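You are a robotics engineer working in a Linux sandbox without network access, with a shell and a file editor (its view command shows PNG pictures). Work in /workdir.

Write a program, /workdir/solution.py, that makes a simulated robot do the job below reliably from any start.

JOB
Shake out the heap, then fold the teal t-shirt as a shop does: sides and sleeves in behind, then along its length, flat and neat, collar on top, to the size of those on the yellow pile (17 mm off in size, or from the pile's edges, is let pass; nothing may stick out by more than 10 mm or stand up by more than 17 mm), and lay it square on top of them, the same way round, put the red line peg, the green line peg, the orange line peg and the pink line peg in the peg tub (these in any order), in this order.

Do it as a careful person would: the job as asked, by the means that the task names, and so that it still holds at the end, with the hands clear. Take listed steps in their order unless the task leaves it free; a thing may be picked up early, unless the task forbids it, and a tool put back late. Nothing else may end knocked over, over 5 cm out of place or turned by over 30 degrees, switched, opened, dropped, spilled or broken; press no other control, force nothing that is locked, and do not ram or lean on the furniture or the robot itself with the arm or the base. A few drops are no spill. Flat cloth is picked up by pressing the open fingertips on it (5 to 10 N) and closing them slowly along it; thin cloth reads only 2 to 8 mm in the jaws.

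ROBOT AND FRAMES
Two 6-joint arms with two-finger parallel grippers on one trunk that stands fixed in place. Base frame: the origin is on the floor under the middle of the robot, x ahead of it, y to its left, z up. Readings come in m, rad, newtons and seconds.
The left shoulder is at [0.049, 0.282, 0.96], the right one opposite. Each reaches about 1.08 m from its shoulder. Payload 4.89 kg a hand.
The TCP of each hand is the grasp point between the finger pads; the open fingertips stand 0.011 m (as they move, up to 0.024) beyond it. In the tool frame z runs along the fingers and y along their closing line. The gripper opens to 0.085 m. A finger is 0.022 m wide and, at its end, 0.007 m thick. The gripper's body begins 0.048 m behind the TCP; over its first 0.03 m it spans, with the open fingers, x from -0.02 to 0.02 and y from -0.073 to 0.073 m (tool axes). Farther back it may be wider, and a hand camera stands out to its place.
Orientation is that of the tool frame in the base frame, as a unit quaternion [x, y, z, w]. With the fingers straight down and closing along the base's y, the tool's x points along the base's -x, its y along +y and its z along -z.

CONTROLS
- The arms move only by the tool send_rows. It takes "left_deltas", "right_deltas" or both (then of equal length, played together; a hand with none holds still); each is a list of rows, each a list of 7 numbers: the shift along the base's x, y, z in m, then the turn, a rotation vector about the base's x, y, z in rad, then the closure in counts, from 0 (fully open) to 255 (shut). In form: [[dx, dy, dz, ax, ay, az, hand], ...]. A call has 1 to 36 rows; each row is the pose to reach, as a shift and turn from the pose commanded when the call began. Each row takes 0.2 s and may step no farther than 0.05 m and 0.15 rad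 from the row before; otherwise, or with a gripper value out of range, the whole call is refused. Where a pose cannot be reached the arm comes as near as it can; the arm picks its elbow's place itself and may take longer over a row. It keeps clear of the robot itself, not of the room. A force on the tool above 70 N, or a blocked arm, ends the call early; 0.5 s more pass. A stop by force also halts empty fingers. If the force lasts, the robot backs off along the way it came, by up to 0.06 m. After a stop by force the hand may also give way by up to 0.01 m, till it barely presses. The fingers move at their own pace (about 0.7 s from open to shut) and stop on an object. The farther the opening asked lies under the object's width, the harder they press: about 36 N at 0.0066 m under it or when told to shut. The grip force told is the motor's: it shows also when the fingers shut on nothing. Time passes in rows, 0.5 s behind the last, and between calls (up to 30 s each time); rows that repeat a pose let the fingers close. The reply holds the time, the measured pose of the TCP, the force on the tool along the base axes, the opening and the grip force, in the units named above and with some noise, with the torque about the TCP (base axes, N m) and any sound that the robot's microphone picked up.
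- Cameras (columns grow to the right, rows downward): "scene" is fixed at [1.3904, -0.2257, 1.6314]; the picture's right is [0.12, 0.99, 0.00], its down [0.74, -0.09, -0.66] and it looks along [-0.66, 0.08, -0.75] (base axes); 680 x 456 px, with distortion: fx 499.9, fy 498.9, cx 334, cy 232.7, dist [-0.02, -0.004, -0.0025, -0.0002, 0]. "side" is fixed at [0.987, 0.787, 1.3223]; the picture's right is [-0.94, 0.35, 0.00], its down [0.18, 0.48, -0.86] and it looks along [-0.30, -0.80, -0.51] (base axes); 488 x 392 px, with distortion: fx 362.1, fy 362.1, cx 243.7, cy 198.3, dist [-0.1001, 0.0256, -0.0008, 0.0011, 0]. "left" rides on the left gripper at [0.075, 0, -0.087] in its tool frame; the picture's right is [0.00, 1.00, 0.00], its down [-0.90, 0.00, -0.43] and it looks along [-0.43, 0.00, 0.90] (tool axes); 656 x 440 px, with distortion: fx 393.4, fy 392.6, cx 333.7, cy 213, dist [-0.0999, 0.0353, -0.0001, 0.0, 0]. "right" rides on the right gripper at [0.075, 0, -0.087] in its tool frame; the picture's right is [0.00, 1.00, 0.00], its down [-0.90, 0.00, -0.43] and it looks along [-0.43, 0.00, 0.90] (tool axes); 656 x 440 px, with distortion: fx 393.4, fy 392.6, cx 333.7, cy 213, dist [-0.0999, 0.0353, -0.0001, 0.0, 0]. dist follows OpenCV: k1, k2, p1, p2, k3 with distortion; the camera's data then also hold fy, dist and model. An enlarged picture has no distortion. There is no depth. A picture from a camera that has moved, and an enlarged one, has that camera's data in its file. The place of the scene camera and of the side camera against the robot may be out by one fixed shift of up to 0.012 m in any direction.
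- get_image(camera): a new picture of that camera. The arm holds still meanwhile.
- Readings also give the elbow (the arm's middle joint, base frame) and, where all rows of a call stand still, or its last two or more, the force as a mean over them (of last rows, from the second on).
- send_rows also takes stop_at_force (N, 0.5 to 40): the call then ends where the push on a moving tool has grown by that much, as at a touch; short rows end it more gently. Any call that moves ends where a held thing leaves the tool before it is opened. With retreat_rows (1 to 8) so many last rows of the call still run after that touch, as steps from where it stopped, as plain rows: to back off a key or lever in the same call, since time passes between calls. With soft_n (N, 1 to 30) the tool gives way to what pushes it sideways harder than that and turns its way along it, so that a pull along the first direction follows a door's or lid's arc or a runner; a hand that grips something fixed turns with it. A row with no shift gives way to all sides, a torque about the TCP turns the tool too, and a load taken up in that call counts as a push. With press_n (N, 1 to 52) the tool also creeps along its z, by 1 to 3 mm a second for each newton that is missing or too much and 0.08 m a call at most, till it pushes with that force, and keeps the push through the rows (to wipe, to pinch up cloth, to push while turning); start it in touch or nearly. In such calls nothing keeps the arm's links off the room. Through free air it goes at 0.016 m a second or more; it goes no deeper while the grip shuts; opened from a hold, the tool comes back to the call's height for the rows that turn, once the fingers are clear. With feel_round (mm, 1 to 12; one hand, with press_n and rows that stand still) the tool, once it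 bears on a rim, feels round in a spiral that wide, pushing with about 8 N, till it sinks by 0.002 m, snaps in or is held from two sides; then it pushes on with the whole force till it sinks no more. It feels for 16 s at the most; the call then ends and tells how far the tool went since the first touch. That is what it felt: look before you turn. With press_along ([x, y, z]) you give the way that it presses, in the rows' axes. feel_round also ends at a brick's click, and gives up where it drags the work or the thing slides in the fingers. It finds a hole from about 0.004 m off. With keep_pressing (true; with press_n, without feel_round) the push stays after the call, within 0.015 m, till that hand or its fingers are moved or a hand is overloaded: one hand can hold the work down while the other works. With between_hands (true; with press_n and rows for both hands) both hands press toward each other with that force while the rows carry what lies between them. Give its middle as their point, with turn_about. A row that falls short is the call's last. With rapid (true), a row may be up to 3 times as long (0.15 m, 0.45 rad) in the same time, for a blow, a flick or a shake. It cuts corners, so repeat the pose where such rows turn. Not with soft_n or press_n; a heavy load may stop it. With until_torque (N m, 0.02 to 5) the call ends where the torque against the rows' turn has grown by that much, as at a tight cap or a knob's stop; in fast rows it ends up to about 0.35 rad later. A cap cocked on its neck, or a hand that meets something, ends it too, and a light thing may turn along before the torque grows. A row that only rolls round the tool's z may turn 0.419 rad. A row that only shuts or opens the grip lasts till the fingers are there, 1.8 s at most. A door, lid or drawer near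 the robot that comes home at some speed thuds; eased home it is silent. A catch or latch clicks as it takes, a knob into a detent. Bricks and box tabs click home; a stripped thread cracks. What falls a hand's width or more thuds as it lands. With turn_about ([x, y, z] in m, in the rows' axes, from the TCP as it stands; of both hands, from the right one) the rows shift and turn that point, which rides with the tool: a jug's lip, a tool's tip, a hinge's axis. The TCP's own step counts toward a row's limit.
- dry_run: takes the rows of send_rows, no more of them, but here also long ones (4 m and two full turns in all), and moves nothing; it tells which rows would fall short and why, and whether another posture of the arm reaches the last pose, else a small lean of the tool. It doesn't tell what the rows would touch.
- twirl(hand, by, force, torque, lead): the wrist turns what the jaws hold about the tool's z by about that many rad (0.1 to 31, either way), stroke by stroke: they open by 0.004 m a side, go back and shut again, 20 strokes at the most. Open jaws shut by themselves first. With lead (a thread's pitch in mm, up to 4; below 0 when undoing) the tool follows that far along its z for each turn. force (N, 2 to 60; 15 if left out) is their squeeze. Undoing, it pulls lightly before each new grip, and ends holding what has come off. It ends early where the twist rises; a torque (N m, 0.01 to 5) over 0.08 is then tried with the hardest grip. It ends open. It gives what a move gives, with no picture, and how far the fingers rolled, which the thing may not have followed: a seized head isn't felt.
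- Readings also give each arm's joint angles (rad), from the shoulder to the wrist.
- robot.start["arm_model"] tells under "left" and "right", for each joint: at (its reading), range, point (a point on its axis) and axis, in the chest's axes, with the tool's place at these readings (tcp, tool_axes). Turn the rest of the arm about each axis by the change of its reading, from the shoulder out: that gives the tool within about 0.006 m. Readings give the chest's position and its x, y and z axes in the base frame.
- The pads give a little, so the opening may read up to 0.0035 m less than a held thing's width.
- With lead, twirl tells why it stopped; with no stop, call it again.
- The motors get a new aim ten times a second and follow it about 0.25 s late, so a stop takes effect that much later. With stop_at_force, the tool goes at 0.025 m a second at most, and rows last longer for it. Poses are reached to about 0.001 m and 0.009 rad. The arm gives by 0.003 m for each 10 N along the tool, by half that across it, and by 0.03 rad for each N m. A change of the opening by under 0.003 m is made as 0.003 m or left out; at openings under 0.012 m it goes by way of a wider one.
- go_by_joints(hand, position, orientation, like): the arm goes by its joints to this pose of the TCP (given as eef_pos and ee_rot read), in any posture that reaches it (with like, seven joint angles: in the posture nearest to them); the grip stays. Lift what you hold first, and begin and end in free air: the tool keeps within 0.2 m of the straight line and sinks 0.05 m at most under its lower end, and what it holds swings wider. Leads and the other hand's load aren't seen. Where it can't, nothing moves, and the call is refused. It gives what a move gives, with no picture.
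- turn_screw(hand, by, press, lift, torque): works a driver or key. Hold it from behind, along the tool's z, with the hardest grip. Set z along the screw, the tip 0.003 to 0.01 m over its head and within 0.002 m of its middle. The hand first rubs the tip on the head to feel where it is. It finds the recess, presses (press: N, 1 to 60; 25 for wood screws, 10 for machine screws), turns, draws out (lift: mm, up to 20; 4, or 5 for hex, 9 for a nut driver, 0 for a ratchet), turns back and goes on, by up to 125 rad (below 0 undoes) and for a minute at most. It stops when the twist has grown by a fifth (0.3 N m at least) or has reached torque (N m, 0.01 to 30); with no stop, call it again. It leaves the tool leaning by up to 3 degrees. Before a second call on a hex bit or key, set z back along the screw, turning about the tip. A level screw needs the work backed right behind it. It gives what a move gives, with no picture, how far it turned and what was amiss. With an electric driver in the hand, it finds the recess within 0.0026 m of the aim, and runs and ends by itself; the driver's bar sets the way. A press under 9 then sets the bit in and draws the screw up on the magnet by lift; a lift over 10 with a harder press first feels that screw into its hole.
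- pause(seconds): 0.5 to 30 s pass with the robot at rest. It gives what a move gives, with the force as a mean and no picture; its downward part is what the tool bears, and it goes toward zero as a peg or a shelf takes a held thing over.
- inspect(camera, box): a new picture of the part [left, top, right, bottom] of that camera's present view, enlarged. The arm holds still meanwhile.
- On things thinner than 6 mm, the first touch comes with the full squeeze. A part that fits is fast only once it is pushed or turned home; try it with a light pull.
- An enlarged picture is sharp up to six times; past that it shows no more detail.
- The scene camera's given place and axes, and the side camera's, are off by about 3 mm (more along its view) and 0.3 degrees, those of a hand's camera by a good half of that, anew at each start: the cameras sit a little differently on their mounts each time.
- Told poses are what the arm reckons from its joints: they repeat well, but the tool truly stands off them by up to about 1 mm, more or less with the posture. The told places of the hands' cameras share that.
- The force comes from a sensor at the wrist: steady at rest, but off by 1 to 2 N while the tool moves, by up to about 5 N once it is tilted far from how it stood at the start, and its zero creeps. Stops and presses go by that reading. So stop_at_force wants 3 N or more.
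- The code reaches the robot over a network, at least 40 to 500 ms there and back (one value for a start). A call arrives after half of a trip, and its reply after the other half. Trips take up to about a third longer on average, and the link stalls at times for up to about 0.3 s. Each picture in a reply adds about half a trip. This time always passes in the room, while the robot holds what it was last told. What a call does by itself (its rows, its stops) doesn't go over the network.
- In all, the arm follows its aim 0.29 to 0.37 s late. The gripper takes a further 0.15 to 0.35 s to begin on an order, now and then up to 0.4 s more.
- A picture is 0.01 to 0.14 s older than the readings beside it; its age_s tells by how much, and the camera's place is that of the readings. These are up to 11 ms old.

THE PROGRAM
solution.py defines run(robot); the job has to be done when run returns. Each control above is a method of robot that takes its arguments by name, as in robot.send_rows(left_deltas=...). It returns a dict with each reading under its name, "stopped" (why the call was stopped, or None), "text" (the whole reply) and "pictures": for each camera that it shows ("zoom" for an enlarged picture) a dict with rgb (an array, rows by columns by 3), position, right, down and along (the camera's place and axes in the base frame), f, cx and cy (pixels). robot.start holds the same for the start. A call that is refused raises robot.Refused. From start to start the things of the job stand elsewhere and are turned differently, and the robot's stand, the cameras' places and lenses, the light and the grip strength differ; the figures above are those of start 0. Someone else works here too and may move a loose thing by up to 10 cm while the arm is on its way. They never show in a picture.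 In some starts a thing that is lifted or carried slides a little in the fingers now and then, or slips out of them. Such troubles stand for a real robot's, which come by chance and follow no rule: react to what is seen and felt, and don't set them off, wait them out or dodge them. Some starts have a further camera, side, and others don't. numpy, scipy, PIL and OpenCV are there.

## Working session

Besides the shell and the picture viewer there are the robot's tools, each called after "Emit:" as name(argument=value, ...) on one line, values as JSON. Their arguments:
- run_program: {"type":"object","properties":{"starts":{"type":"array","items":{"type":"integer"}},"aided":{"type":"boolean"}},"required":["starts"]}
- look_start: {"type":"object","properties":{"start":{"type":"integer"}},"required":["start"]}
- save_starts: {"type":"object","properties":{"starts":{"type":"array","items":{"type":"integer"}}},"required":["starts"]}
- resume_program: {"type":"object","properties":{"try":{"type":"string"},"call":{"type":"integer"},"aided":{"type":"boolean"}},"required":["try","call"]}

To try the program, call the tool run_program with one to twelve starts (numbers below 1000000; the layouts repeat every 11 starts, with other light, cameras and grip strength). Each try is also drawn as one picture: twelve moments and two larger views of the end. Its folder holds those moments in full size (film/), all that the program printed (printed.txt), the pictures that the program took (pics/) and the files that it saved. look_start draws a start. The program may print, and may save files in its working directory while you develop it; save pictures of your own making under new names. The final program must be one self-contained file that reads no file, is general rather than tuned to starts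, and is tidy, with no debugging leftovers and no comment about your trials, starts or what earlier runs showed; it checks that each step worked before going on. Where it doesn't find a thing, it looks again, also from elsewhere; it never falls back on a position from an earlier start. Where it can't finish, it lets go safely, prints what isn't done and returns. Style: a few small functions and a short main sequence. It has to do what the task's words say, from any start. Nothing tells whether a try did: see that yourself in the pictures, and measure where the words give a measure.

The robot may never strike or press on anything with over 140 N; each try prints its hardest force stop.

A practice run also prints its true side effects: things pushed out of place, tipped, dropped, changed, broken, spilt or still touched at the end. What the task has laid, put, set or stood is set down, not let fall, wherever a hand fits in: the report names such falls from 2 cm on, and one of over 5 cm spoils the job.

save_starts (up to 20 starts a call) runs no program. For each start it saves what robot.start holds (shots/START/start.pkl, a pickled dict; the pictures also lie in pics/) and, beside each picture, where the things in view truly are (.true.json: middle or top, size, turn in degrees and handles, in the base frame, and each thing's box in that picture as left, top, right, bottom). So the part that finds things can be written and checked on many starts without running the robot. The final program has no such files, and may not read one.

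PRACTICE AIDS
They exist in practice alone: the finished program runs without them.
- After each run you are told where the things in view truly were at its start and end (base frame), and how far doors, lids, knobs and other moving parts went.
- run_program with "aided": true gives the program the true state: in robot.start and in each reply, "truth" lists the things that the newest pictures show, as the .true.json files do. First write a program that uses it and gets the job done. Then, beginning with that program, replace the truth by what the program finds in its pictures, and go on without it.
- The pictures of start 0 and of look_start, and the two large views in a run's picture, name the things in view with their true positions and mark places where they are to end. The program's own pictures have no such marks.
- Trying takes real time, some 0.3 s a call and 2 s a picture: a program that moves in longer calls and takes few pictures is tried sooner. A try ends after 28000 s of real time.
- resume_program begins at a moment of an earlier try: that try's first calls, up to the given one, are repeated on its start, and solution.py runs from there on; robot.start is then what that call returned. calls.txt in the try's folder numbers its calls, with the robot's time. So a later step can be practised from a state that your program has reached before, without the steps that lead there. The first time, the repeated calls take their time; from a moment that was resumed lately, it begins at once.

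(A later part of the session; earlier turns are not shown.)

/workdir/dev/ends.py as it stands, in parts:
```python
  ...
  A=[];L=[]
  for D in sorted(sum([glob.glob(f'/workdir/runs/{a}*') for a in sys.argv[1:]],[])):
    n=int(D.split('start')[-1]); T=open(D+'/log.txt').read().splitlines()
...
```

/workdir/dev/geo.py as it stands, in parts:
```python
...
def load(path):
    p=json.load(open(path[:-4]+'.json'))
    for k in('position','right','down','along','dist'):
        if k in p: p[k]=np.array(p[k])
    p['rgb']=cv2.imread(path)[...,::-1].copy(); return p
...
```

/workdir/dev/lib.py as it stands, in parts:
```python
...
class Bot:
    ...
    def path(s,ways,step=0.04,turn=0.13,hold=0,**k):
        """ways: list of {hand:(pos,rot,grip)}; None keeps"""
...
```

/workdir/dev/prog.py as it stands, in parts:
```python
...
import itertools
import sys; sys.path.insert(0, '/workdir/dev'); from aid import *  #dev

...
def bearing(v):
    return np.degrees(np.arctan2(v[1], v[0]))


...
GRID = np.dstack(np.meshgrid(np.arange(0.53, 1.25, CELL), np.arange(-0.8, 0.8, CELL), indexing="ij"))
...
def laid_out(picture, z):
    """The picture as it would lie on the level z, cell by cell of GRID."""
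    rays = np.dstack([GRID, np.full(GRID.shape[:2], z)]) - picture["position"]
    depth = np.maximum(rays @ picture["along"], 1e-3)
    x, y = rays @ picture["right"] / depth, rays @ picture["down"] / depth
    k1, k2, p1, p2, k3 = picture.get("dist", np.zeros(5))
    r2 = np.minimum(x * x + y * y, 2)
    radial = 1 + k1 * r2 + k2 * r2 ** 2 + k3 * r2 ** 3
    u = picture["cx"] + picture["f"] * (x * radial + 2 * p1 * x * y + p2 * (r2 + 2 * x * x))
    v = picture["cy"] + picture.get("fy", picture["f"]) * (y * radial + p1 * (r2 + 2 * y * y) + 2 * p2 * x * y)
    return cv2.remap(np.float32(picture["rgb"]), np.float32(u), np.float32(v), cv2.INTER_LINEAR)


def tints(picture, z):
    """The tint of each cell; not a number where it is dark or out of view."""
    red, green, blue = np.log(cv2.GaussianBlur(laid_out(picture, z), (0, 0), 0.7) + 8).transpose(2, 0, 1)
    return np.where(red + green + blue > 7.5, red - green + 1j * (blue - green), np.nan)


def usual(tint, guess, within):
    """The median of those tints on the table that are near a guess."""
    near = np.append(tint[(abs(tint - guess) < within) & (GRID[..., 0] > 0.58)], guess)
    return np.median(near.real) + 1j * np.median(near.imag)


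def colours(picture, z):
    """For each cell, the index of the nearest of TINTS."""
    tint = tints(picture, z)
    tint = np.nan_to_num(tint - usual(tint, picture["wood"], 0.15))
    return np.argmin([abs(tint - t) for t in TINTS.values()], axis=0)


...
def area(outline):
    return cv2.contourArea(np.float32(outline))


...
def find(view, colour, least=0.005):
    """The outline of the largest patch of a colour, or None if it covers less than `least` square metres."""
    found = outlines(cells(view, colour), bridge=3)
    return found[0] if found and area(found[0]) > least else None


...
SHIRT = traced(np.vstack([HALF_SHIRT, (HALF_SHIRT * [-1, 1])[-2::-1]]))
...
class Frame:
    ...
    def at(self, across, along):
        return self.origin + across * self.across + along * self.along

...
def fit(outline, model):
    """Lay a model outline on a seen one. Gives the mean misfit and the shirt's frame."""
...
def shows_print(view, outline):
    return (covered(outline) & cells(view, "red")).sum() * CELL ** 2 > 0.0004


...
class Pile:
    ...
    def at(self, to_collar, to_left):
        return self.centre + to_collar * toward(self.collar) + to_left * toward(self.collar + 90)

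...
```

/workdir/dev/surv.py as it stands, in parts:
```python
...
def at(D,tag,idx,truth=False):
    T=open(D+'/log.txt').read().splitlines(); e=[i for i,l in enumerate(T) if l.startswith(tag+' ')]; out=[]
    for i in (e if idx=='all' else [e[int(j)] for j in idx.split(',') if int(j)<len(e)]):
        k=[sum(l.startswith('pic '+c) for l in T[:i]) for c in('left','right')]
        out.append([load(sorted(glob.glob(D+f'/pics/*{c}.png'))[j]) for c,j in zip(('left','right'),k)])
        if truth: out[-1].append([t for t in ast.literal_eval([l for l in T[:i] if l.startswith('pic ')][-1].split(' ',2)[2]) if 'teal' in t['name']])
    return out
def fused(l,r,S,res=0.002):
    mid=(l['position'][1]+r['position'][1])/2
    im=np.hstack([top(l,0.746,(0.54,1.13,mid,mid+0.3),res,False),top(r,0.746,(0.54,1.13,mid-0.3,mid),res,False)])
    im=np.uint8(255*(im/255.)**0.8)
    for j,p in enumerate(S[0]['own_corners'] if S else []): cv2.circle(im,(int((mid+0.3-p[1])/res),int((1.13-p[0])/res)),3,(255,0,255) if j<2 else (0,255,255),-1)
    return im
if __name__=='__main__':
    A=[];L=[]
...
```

View /workdir/v/a.png

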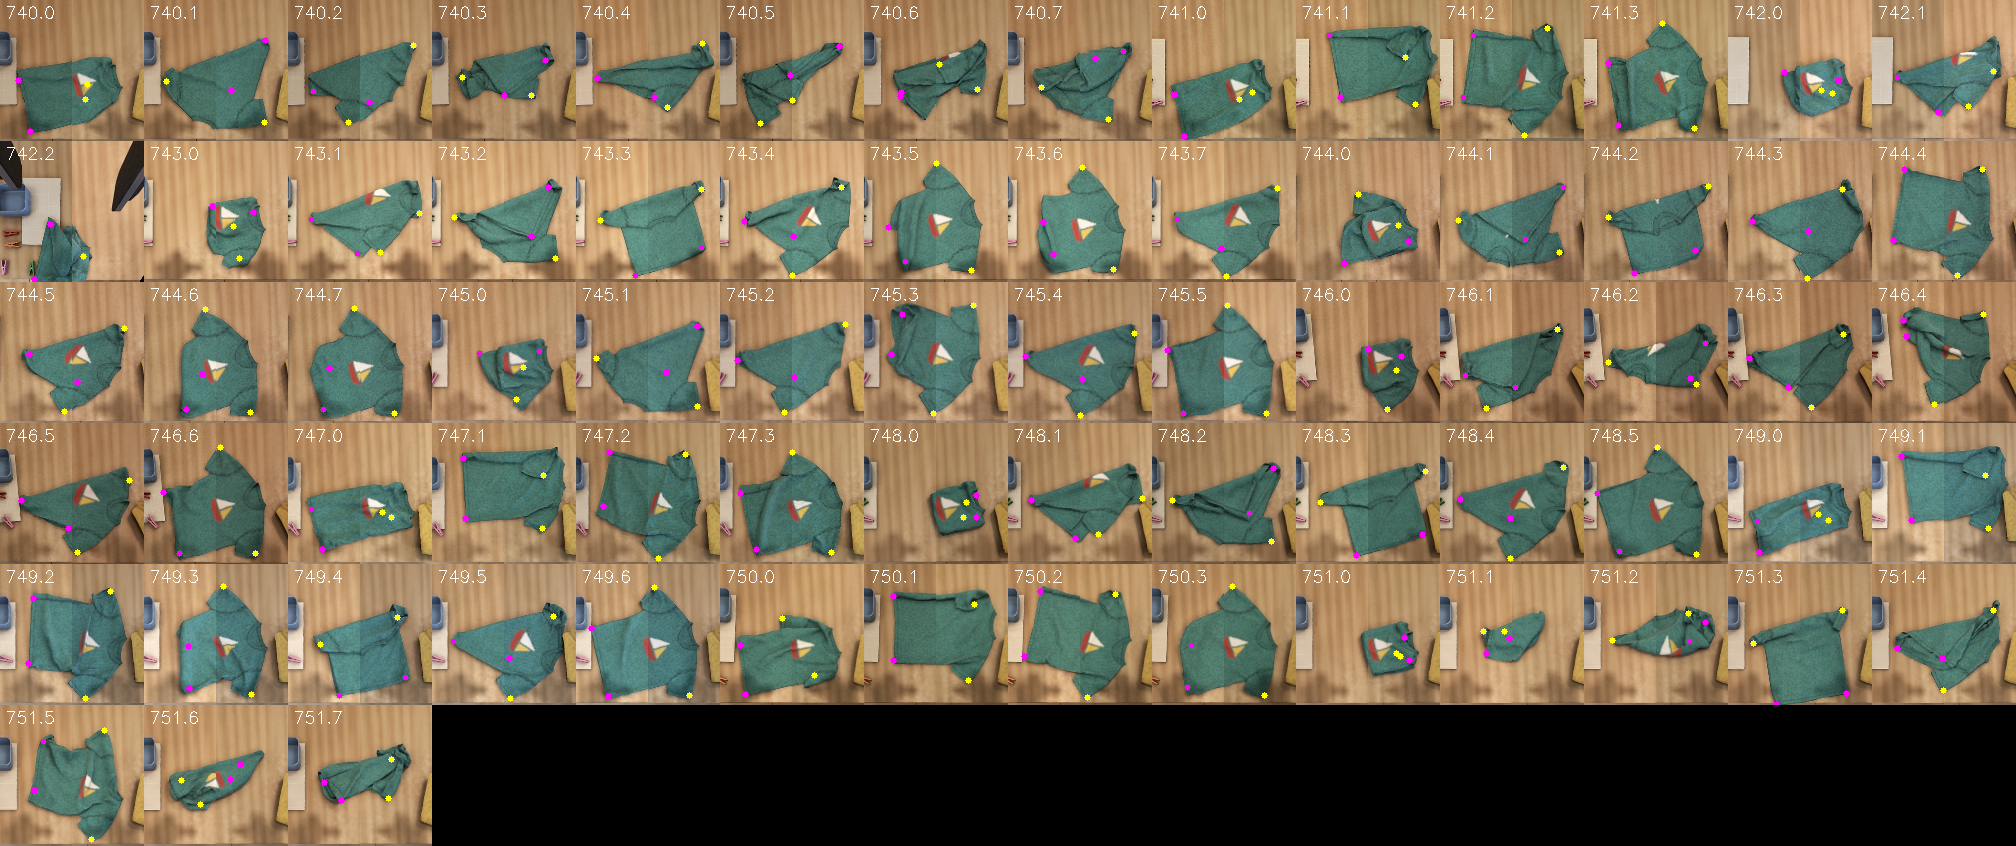

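```bash
cd /workdir; cat > /tmp/t/lw.py <<'E'
import sys; sys.path.insert(0,'/workdir/dev')
from surv import *
import prog as P, pickle, os
from multiprocessing import Pool
def states(D):
    out=[]
    w={c:P.usual(P.tints(load(sorted(glob.glob(D+f'/pics/*{c}.png'))[1]),P.TABLE),P.WOOD,0.7) for c in('left','right')}
    for j,(l,r,S) in enumerate(at(D,'FIT','all',True)):
        if j==0 or not S: continue
        mid=(l['position'][1]+r['position'][1])/2
        if abs(l['position'][1]-r['position'][1]-0.25)>0.02: continue
        v=np.where(P.GRID[...,1]>mid,P.colours({**l,'wood':w['left']},0.746),P.colours({**r,'wood':w['right']},0.746)); o=P.find(v,'teal')
        if o is None: continue
        out.append(dict(id=D[-3:]+'.'+str(j),o=o,mid=mid,K=np.array(S[0]['own_corners'])[:,:2],im=fused(l,r,S,0.004),up=P.shows_print(v,o)))
    return out
if __name__=='__main__':
    Ds=sorted(sum([glob.glob(f'/workdir/runs/{a}*') for a in sys.argv[1:]],[]))
    with Pool(4) as p: X=sum(p.map(states,Ds),[])
    pickle.dump(X,open('/tmp/t/states.pkl','wb')); print(len(X))
E
cd /tmp/t; nproc; python3 lw.py 017 021 023 024; cat > lw2.py <<'E'
import sys; sys.path.insert(0,'/workdir/dev')
from surv import *
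import prog as P, pickle
from multiprocessing import Pool
LOWER=P.SHIRT[P.SHIRT[:,1]>0.21]
X=pickle.load(open('/tmp/t/states.pkl','rb'))
def f(s): return [P.fit(s['o'],m) for m in(P.LAID,P.ONE_SIDE,P.ONE_SIDE*[-1,1],LOWER)]
if __name__=='__main__':
    with Pool(4) as p: F=p.map(f,X)
    pickle.dump(F,open('/tmp/t/fits.pkl','wb'))
    for s,F in zip(X,F):
        K=s['K']; ss=np.linalg.norm(K[2]-K[3])>0.36 and abs(K[2,1]-K[3,1])>0.3; m,fr=F[3]; b=P.bearing(fr.along)%360
        if ss or (m<0.007 and 150<b<240): print(s['id'],'ss' if ss else '--',np.round([x[0]*1e3 for x in F],1),round(b),round(P.area(s['o']),3))
E
python3 lw2.py
```

```text
2
284
704.10 ss [12.8 12.3  3.1 11.4] 277 0.094
704.11 ss [16.  10.3  8.9  2.8] 289 0.102
707.8 ss [13.8 11.6  2.4 11.1] 18 0.088
707.9 ss [14.8  8.7 11.1  3.5] 110 0.099
708.7 ss [17.7 12.2  4.2 10.8] 264 0.092
708.8 ss [12.4  7.1 10.9  3.3] 113 0.097
711.4 ss [15.2 13.4  5.  11.2] 21 0.088
711.5 ss [15.8  9.2 10.7  5.7] 193 0.094
712.4 ss [16.2 12.5 10.7 11.1] 19 0.076
712.6 ss [16.  12.7  8.   9.9] 21 0.068
712.7 ss [14.9  7.1 10.4  3.1] 110 0.098
712.12 ss [17.2 13.3 10.4  6. ] 175 0.075
713.9 ss [16.1 14.  11.8 13. ] 16 0.06
713.10 ss [11.7 11.   2.1  8.5] 278 0.101
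713.11 ss [15.7 10.1 10.2  4.4] 284 0.101
715.7 ss [15.3  9.1 11.1  5.5] 195 0.095
740.4 ss [11.  10.2  3.5 10.6] 275 0.107
740.11 -- [19.  12.6  7.7  4.4] 161 0.071
740.12 ss [16.9 12.9  6.7  9.6] 14 0.069
740.13 ss [16.5 10.4 10.4  5.4] 196 0.099
743.5 ss [16.9 12.1  4.8 10.1] 21 0.086
743.6 ss [15.2  8.9 11.   3.2] 109 0.101
744.4 ss [12.  10.3  3.9 10.4] 279 0.097
744.5 ss [15.7  8.1 11.   6.4] 108 0.095
744.11 ss [14.4 10.4  8.9  7. ] 195 0.119
744.12 ss [15.9 10.3  9.4  3.4] 287 0.102
744.13 ss [15.   9.  11.7  5.5] 118 0.102
744.14 ss [19.8 12.3  7.3  5. ] 170 0.073
745.4 ss [11.1 10.3  3.2 11.5] 274 0.108
746.4 ss [12.1  6.6  9.1 11.3] 17 0.085
746.5 ss [17.6 13.2 12.1 12.5] 243 0.067
748.5 ss [16.2 12.3  2.6 10.1] 19 0.09
748.6 ss [15.7  8.8 10.1  3.3] 107 0.101
751.6 ss [16.7 10.1 10.1  4.8] 191 0.11
```

```bash
cd /workdir; wc -l dev/prog.py dev/knobs.py dev/aid.py; cat dev/knobs.py; cat dev/aid.py; sed -n 1,330p dev/prog.py
```

```text
 1039 dev/prog.py
   12 dev/knobs.py
   41 dev/aid.py
 1092 total
TUCKS=dict(
 line=[(0.02,0.04,0),(0.085,0.11,0),(0.165,0.175,0),(0.16,0.148,10),(0.13,0.118,20),(0.08,0.075,30),(0.03,0.034,40),(0.0,0.006,40)],
 back=[(0.02,0.04,0),(0.085,0.11,0),(0.165,0.172,0),(0.225,0.16,0),(0.215,0.135,10),(0.16,0.115,20),(0.09,0.085,30),(0.035,0.04,40),(0,0.006,40)])
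BASE=dict(f=(0.082,0.084),W=(0.156,0.158),w=0.046,taut=0.012,t='back',inset=0.045,wy=0.056,al=0.229,tauty=0.008,inward=(22,44),tries=2,again=1,pegs=0,
 lay=((0.115,0.215,22),(0.1,0.195,22),(0.005,0.125,33),(-0.066,0.05,44),(-0.089,0.015,44)))
BASE.update(pegs=0,f=(0.078,0.08),wy=0.062,al=0.232,looks=4,stop=0,tries=1,again=0,push=0.002,inward=(22,44),
 lay=((0.115,0.217,22),(0.1,0.197,22),(0.004,0.126,33),(-0.068,0.05,44),(-0.091,0.015,44)))
BASE.update(W=(0.177,0.179),inward=(22,55),inset=0.048,limits=(0.003,-0.005))
ROPES=[((0.1,1.18),(0.05,1.08),(-0.25,0.84)),((0.1,1.2),(0.04,1.16),(-0.12,1.04),(-0.27,0.86))]
def vary(n,k):
    i=n-776
    return dict(rope=ROPES[i%2],stroke=[3,7][i//2%2])
"""development helpers: logging and per-start knobs"""
import os,re,time,numpy as np
from lib import log,startno
_t=[0,time.time()]
def logplan(cost,poses,arm):
    log('PLAN',round(cost),{h:' '.join('%d/%d/%d'%tuple(p[h][3:6]) for p in poses) for h in poses[0]})
    bad=max(arm(h,p[h])[1][0] for p in poses for h in p)
    if bad>0: log('UNREACH',round(bad,3))
def logmove(rows,clear,arm):
    bad=max(arm(h,np.array([r[h] for r in rows[1:]]))[1].max() for h in rows[0])
    if bad>0.008: log('UNREACH move',round(bad,3))
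    if min(clear)<0.01: log('CLOSE',np.round(min(clear),3),int(np.argmin(clear)),len(clear))
def logsend(s):
    L=s.reading; f=lambda h:f"{np.round(s.pose(h)[:3],3)} {np.round(s.pose(h)[3:6])} w={L[h+'_width']:.4f} F={L[h+'_contact_force']}"
    log(f"[t={L['t']:.1f} dt={L['t']-_t[0]:.1f} real={time.time()-_t[1]:.1f}] L {f('left')} R {f('right')} stop={str(L['stopped'])[:90]}"); _t[:]=L['t'],time.time()
def logpic(L):
    log('pic',list(L['pictures'])[0],[{k:v for k,v in t.items() if k!='box'} for t in L.get('truth') or []]); return L
K={}
def nextknobs(k):
    import knobs
    v=knobs.vary(startno(),k); K.clear(); K.update(knobs.BASE,**v); K['tuck']=knobs.TUCKS[K.get('t','line')]; log('VARY',v)
def guarded(main,robot):
    import traceback,knobs
    K.clear(); K.update(knobs.BASE)
    try: main(robot)
    except Exception as e: log(traceback.format_exc()); print('FAIL',repr(e)[:80])
def endviews(bot,G,ga,g):
    spot=g['spot']; q=bot.pose('right')
    def views():
        log('VIEWS',*G,ga)
        for s in(1,-1): bot.move({'right':g['shifted'](q,(0.025*s,0.04*s,-0.03))}); bot.picture('right')
    views()
    if K.get('pat'):
        u=g['toward'](ga); v=g['toward'](ga+90)
        for a in(-0.085,-0.04,0.005,0.05):
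            bot.carry({'right':spot(G+u*a,0.87,ga,opening=0.07)},{'right':spot(G+u*a,0.825,ga,opening=0.07)}); bot.feel_down('right',0.79,8); bot.nudge(['right'],(0,0,0.05))
        bot.move({'right':q}); log('PATTED'); views()
    if not K.get('sideview'): return
    bot.move({'right':spot(G-[0.15,0.2],1.1,opening=0.085)},{'left':spot(G+g['toward'](ga+90)*0.27,0.86,ga-90,(0,60),0.085)}); bot.picture('left')
    bot.carry({'left':spot(G+g['toward'](ga+90)*0.35,1.0,ga-90,opening=0.085)})

"""Shake out the teal t-shirt, fold it onto the yellow pile, then put the line pegs in the tub.

Angles are in degrees. A pose is [x, y, z, yaw, roll, tilt, opening], taken at the closed
fingertips. A spot is a wish for a pose, [x, y, z, yaw, lean along x, lean along y, opening], with z
the height of the lowest finger corner. A way is a dict that gives each moving hand a pose or spot.
"""
import itertools
import sys; sys.path.insert(0, '/workdir/dev'); from aid import *  #dev

import cv2
import numpy as np
from scipy.spatial import cKDTree
from scipy.spatial.distance import cdist
from scipy.spatial.transform import Rotation

SIDE = {"left": 1, "right": -1}
TABLE = 0.74
PILE_TOP = TABLE + 0.042
FOLDED = np.array([0.189, 0.229])  # width and length of a folded shirt
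PEGS = ("red", "green", "orange", "pink")
OPEN = 0.085
TIP = 0.024  # from the TCP to the closed fingertips
UP = np.array([0.0, 0.0, 1.0])
DOWN = Rotation.from_quat([0, 1, 0, 0])
LEANS = np.array(list(itertools.product(range(-66, 67, 11), repeat=2)), float)


class Trouble(Exception):
    """A step did not work."""


# ---------------------------------------------------------------- geometry

def bearing(v):
    return np.degrees(np.arctan2(v[1], v[0]))


def toward(angle):
    return np.array([np.cos(np.radians(angle)), np.sin(np.radians(angle))])


def unit(v):
    return v / np.linalg.norm(v, axis=-1, keepdims=True)


def wrap(angle, period=360):
    return (angle + period / 2) % period - period / 2


def spot(xy, z, yaw=0, lean=(0, 0), opening=0.0):
    return np.array([xy[0], xy[1], z, yaw, *lean, opening], float)


def shifted(q, by=(0, 0, 0), opening=None):
    return np.r_[q[:3] + by, q[3:6], q[6] if opening is None else opening]


def pair(xy, z, span, facing=0, yaw=90, lean=0, inward=0, opening=0.0):
    """Both hands abreast of the direction `facing`, leaning that way and toward each other."""
    across = toward(facing + 90)
    return {h: spot(xy + s * across * span / 2, z, facing + yaw,
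                    lean * toward(facing) - s * inward * across, opening) for h, s in SIDE.items()}


def rotation(q):
    return Rotation.from_euler("ZXY", q[..., 3:6] * [1, 1, -1], degrees=True) * DOWN


def tcp(q):
    return q[..., :3] - TIP * rotation(q).as_matrix()[..., 2]


def overhang(q):
    """How far the lowest finger corner lies under the pose's point."""
    x, y, z = rotation(q).as_matrix()[..., 2, :].T
    return 0.013 * (q[..., 6] / OPEN) ** 2.7 * z + abs(y) * (q[..., 6] / 2 + 0.004) + abs(x) * 0.011


# ---------------------------------------------------------------- reach and clearance

def arm_base(hand):
    return np.array([0.06, 0.42 * SIDE[hand], 0.96])


def easy_yaw(hand, xy):
    """The yaw that puts the last joint in the middle of its range."""
    return bearing(xy[:2] - arm_base(hand)[:2]) + 8 * SIDE[hand]


def arm(hand, q):
    """For each pose: balls (x, y, z, radius) that cover the arm, and a strain, over 0 if out of reach."""
    q, s, base = np.atleast_2d(q), SIDE[hand], arm_base(hand)
    x, y, z = rotation(q).as_matrix().transpose(2, 0, 1)
    grasp = q[:, :3] - TIP * z
    wrist3 = grasp - 0.2417 * z
    w = (wrist3 - base).T
    pan = np.arctan2(w[1], w[0]) + s * np.arcsin(0.128 / np.maximum(0.13, np.hypot(w[0], w[1])))
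    out = np.c_[np.cos(pan), np.sin(pan), 0 * pan]
    normal = np.cross(UP, out)
    link = unit(np.cross(z, normal))
    wrist2 = wrist3 - 0.0997 * link
    wrist1 = wrist2 - ((wrist2 - base) * normal).sum(1, keepdims=True) * normal
    far = np.linalg.norm(wrist1 - base, axis=1, keepdims=True)
    rise = np.arcsin((wrist1 - base)[:, 2:] / far)
    rise += np.arccos(np.minimum(1, (0.425 ** 2 + far ** 2 - 0.392 ** 2) / (0.85 * far)))
    elbow = base + 0.425 * (np.cos(rise) * out + np.sin(rise) * UP)
    parts = [(base - s * 0.138 * normal, elbow - s * 0.138 * normal, 0.06, 4), (elbow, wrist1, 0.052, 8),
             (wrist1, wrist2, 0.052, 3), (wrist2, wrist3 + 0.02 * link, 0.052, 3),
             (wrist3 - 0.03 * z, grasp - 0.1 * z, 0.048, 5),
             (grasp - 0.07 * z + 0.045 * y, grasp - 0.07 * z - 0.045 * y, 0.024, 4),
             (grasp - 0.09 * z, grasp - 0.095 * z + 0.075 * x, 0.027, 3)]
    balls = np.hstack([np.dstack([np.linspace(a, b, n, axis=1), np.full((len(q), n), radius)])
                       for a, b, radius, n in parts])
    twist = (x * link).sum(1) - np.cos(np.radians(14))
    low = TABLE + 0.008 - (balls[:, -12:, 2] - balls[:, -12:, 3]).min(1)
    return balls, np.max([far[:, 0] - 0.803, twist, low], axis=0)


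def gaps(left, right):
    """Least distance between each posture of the left arm and each of the right."""
    a, b = left.reshape(-1, 4), right.reshape(-1, 4)
    free = cdist(a[:, :3], b[:, :3]) - a[:, 3:] - b[:, 3]
    return free.reshape(*left.shape[:2], *right.shape[:2]).min((1, 3))


def choices(hand, wish):
    """The best poses for a spot, with their costs and balls. Open fingers come down level."""
    q = np.tile(wish, (len(LEANS), 1))
    q[:, 4:6] = LEANS
    if wish[6] > 0 and wish[2] < TABLE + 0.075:
        q = q[q[:, 4] == 0]
    q[:, 2] += overhang(q)
    balls, strain = arm(hand, q)
    off = abs(q[:, 4:6] - [wish[4:6] @ toward(wish[3] + 90), wish[4:6] @ toward(wish[3])])
    cost = off ** 1.5 @ [1, 4] + (strain > 0) * (1e3 + 1e5 * strain)
    best = np.argsort(cost)[:24]
    return q[best], cost[best], balls[best]


def tracks(hand, ways, now, either_way):
    """Choices along the ways for one hand; an empty hand may take its fingers either way round."""
    if hand not in ways[0]:
        return [(0, [(now[None], np.zeros(1), arm(hand, now)[0])] * len(ways))]
    spots = np.array([way[hand] for way in ways])
    twist = spots[:, 3] - [easy_yaw(hand, s) for s in spots]
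    turns = [t for t in range(-540, 541, 180) if either_way and abs(twist + t).max() < 166]
    return [(2 * abs(twist + t).mean() + abs(spots[0, 3] + t - now[3]),
             [choices(hand, s + t * np.eye(7)[3]) for s in spots])
            for t in turns or [180 * round((now[3] - spots[0, 3]) / 180)]]


def plan(ways, now, either_way=False):
    """Poses for ways of spots: each hand leans as near its wish as reach and the other arm allow."""
    plans = []
    for (left_cost, lefts), (right_cost, rights) in itertools.product(
            *[tracks(h, ways, now[h], either_way) for h in SIDE]):
        total, trail = np.array([[left_cost + right_cost]]), []
        before = [now[h][None] for h in SIDE]
        for left, right in zip(lefts, rights):
            weight = 0.15 if trail or not either_way else 0
            a, b = [weight * cdist(p[:, 4:6], c[0][:, 4:6]) ** 2 for p, c in zip(before, (left, right))]
            steps = total[:, :, None, None] + a[:, None, :, None] + b[None, :, None, :]
            steps = steps.reshape(total.size, len(left[0]), len(right[0]))
            trail.append((left[0], right[0], steps.argmin(0), total.shape))
            crowding = 4e4 * np.maximum(0, 0.026 - gaps(left[2], right[2]))
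            total, before = steps.min(0) + left[1][:, None] + right[1] + crowding, (left[0], right[0])
        pick, poses = np.unravel_index(total.argmin(), total.shape), []
        for *both, came, shape in reversed(trail):
            poses.insert(0, {h: q[k] for h, q, k in zip(SIDE, both, pick) if h in ways[0]})
            pick = np.unravel_index(came[pick], shape)
        plans.append((total.min(), poses))
    logplan(*min(plans, key=lambda p: p[0]), arm)  #dev
    return min(plans, key=lambda p: p[0])[1]


# ---------------------------------------------------------------- moving

def between(start, end, step):
    """The fewest even rows that take each hand from start to end."""
    for n in itertools.count(1):
        rows = {h: np.linspace(start[h], end[h], n + 1) for h in start}
        if all(np.linalg.norm(np.diff(tcp(q), axis=0), axis=1).max() < step
               and (rotation(q[1:]) * rotation(q[:-1]).inv()).magnitude().max() < 0.14
               for q in rows.values()):
            return [{h: rows[h][i] for h in start} for i in range(1, n + 1)]


class Bot:
    """The two arms, driven in poses."""

    def __init__(self, robot):
        self.robot, self.reading, self.wood = robot, robot.start, {}
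        self.opening = {h: min(OPEN, robot.start[h + "_width"]) for h in SIDE}

    def pose(self, hand):
        turn = Rotation.from_quat(self.reading[hand + "_ee_rot"])
        tips = self.reading[hand + "_eef_pos"] + TIP * turn.as_matrix()[:, 2]
        yaw, roll, tilt = (turn * DOWN.inv()).as_euler("ZXY", degrees=True)
        easy = easy_yaw(hand, tips)
        return np.r_[tips, easy + wrap(yaw - easy), roll, -tilt, self.opening[hand]]

    def poses(self):
        return {h: self.pose(h) for h in SIDE}

    def width(self, hand):
        return self.reading[hand + "_width"]

    def holds(self, hand):
        return self.opening[hand] == 0 and self.width(hand) > 0.0005

    def send(self, rows, **options):
        """One call that plays these ways, a row each. Tells why it stopped, if it did."""
        deltas = {}
        for h in rows[0]:
            now, q = self.pose(h), np.array([row[h] for row in rows])
            turn = (rotation(q) * rotation(now).inv()).as_rotvec()
            deltas[h + "_deltas"] = np.c_[tcp(q) - tcp(now), turn, np.round(255 * (1 - q[:, 6] / OPEN))].tolist()
        try:
            self.reading = self.robot.send_rows(**deltas, **options)
        except self.robot.Refused as refusal:
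            raise Trouble(f"a move was refused: {refusal}")
        self.opening.update({h: q[6] for h, q in rows[-1].items()})
        logsend(self)  #dev
        return self.reading["stopped"]

    def move(self, *ways, step=0.046):
        """Go through ways of poses; a hand that a way leaves out keeps its pose."""
        now = self.poses()
        rows = [{h: now[h] for h in SIDE if any(h in way for way in ways)}]
        for way in ways:
            rows += between(rows[-1], {**rows[-1], **way}, step)
        clear = [gaps(*[arm(h, row.get(h, now[h]))[0] for h in SIDE])[0, 0] for row in rows]
        logmove(rows, clear, arm)  #dev
        if min(clear) < min(-0.01, clear[0] - 0.003):
            raise Trouble("the arms would meet")
        for part in np.array_split(rows[1:], int(np.ceil((len(rows) - 1) / 36))):
            stopped = self.send(part)
            if stopped:
                raise Trouble(stopped)
        if any(np.linalg.norm(self.pose(h)[:3] - q[:3]) > 0.03 for h, q in rows[-1].items()):
            raise Trouble("a hand fell short")

    def carry(self, *ways, either_way=False, step=0.046):
        """Go through ways of spots."""
        self.move(*plan(ways, self.poses(), either_way), step=step)

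    def nudge(self, hands, by=(0, 0, 0), opening=None):
        self.move({h: shifted(self.pose(h), by, opening) for h in hands})

    def feel_down(self, hand, floor, force=4):
        """Sink till the hand, or what it holds, touches something. Tells the height reached."""
        q = self.pose(hand)
        rows = between({hand: q}, {hand: shifted(q, UP * (floor + overhang(q) - q[2]))}, 0.01)
        self.send(rows, stop_at_force=force)
        return self.pose(hand)[2] - overhang(self.pose(hand))

    def slide_fingers(self, hands, opening, force):
        """Press the fingertips down and slide them to this opening, with a slight rub."""
        now = self.poses()
        rows = [{h: shifted(now[h], np.r_[rub * toward(now[h][3]), 0], now[h][6] + (opening - now[h][6]) * i / 4)
                 for h in hands} for i, rub in enumerate(0.0013 * np.array([0, -1, 1, -1, 1]))]
        self.send(rows, press_n=force, press_along=[0, 0, -1])

    def shake(self, hands, by):
        now = self.poses()
        rows = [{h: shifted(now[h], k * np.array(by)) for h in hands} for k in (-1, -1, 0, 0) * 3]
        if self.send(rows, rapid=True):
            raise Trouble("the shirt left the hand in the shake")

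    def picture(self, camera):
        """A new picture, with the tint that the table had in this camera's first one."""
        picture = logpic(self.robot.get_image(camera=camera))["pictures"][camera]  #dev
        #final picture = self.robot.get_image(camera=camera)["pictures"][camera]
        if camera not in self.wood:
            self.wood[camera] = usual(tints(picture, TABLE), WOOD, 0.7)
        return {**picture, "wood": self.wood[camera]}


# ---------------------------------------------------------------- seeing

CELL = 0.002
GRID = np.dstack(np.meshgrid(np.arange(0.53, 1.25, CELL), np.arange(-0.8, 0.8, CELL), indexing="ij"))
# A tint is log(red / green) + 1j * log(blue / green); all but WOOD are taken against the table's own.
WOOD = 0.24 - 0.36j
TINTS = {"wood": 0, "cream": -0.1 + 0.26j, "grey": -0.2 + 0.33j, "blue": -0.36 + 0.5j, "teal": -0.62 + 0.2j,
         "yellow": 0.02 - 0.33j, "red": 0.75 + 0.18j, "green": -0.62 - 0.2j, "orange": 0.3 - 0.19j,
         "pink": 0.28 + 0.5j}


def laid_out(picture, z):
    """The picture as it would lie on the level z, cell by cell of GRID."""
    rays = np.dstack([GRID, np.full(GRID.shape[:2], z)]) - picture["position"]
    depth = np.maximum(rays @ picture["along"], 1e-3)
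    x, y = rays @ picture["right"] / depth, rays @ picture["down"] / depth
    k1, k2, p1, p2, k3 = picture.get("dist", np.zeros(5))
    r2 = np.minimum(x * x + y * y, 2)
    radial = 1 + k1 * r2 + k2 * r2 ** 2 + k3 * r2 ** 3
    u = picture["cx"] + picture["f"] * (x * radial + 2 * p1 * x * y + p2 * (r2 + 2 * x * x))
    v = picture["cy"] + picture.get("fy", picture["f"]) * (y * radial + p1 * (r2 + 2 * y * y) + 2 * p2 * x * y)
    return cv2.remap(np.float32(picture["rgb"]), np.float32(u), np.float32(v), cv2.INTER_LINEAR)


def tints(picture, z):
    """The tint of each cell; not a number where it is dark or out of view."""
    red, green, blue = np.log(cv2.GaussianBlur(laid_out(picture, z), (0, 0), 0.7) + 8).transpose(2, 0, 1)
    return np.where(red + green + blue > 7.5, red - green + 1j * (blue - green), np.nan)


def usual(tint, guess, within):
    """The median of those tints on the table that are near a guess."""
    near = np.append(tint[(abs(tint - guess) < within) & (GRID[..., 0] > 0.58)], guess)
    return np.median(near.real) + 1j * np.median(near.imag)


def colours(picture, z):
    """For each cell, the index of the nearest of TINTS."""
    tint = tints(picture, z)
    tint = np.nan_to_num(tint - usual(tint, picture["wood"], 0.15))
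    return np.argmin([abs(tint - t) for t in TINTS.values()], axis=0)


def grain(picture, z):
    """The fine light and dark of a picture, laid out on the level z."""
    shade = np.log(laid_out(picture, z).sum(2) + 20)
    return cv2.GaussianBlur(shade, (0, 0), 0.6) - cv2.GaussianBlur(shade, (0, 0), 2)


def heights(pictures, levels):
    """For each cell, the level at which two pictures show the same grain."""
    matches = []
```

```bash
cd /workdir; ls; ls dev
```

```text
dev
log.txt
pics
runs
shots
solution.py
start0
v
__pycache__
aid.py
b2.py
b3.py
ed.py
ends.py
fake.py
flow.py
geo.py
hang.py
hts.py
kin.py
knobs.py
knobs_018.py
knobs_019.py
lib.py
mont.py
ops.py
ops2.py
ops3.py
ops4.py
own.py
pp.sh
prog.py
prog_017.py
prog_019.py
prog_022.py
q.py
queue.json
see.py
sim.py
stack.py
stereo.py
strips.py
sum.sh
surv.py
tops.py
```

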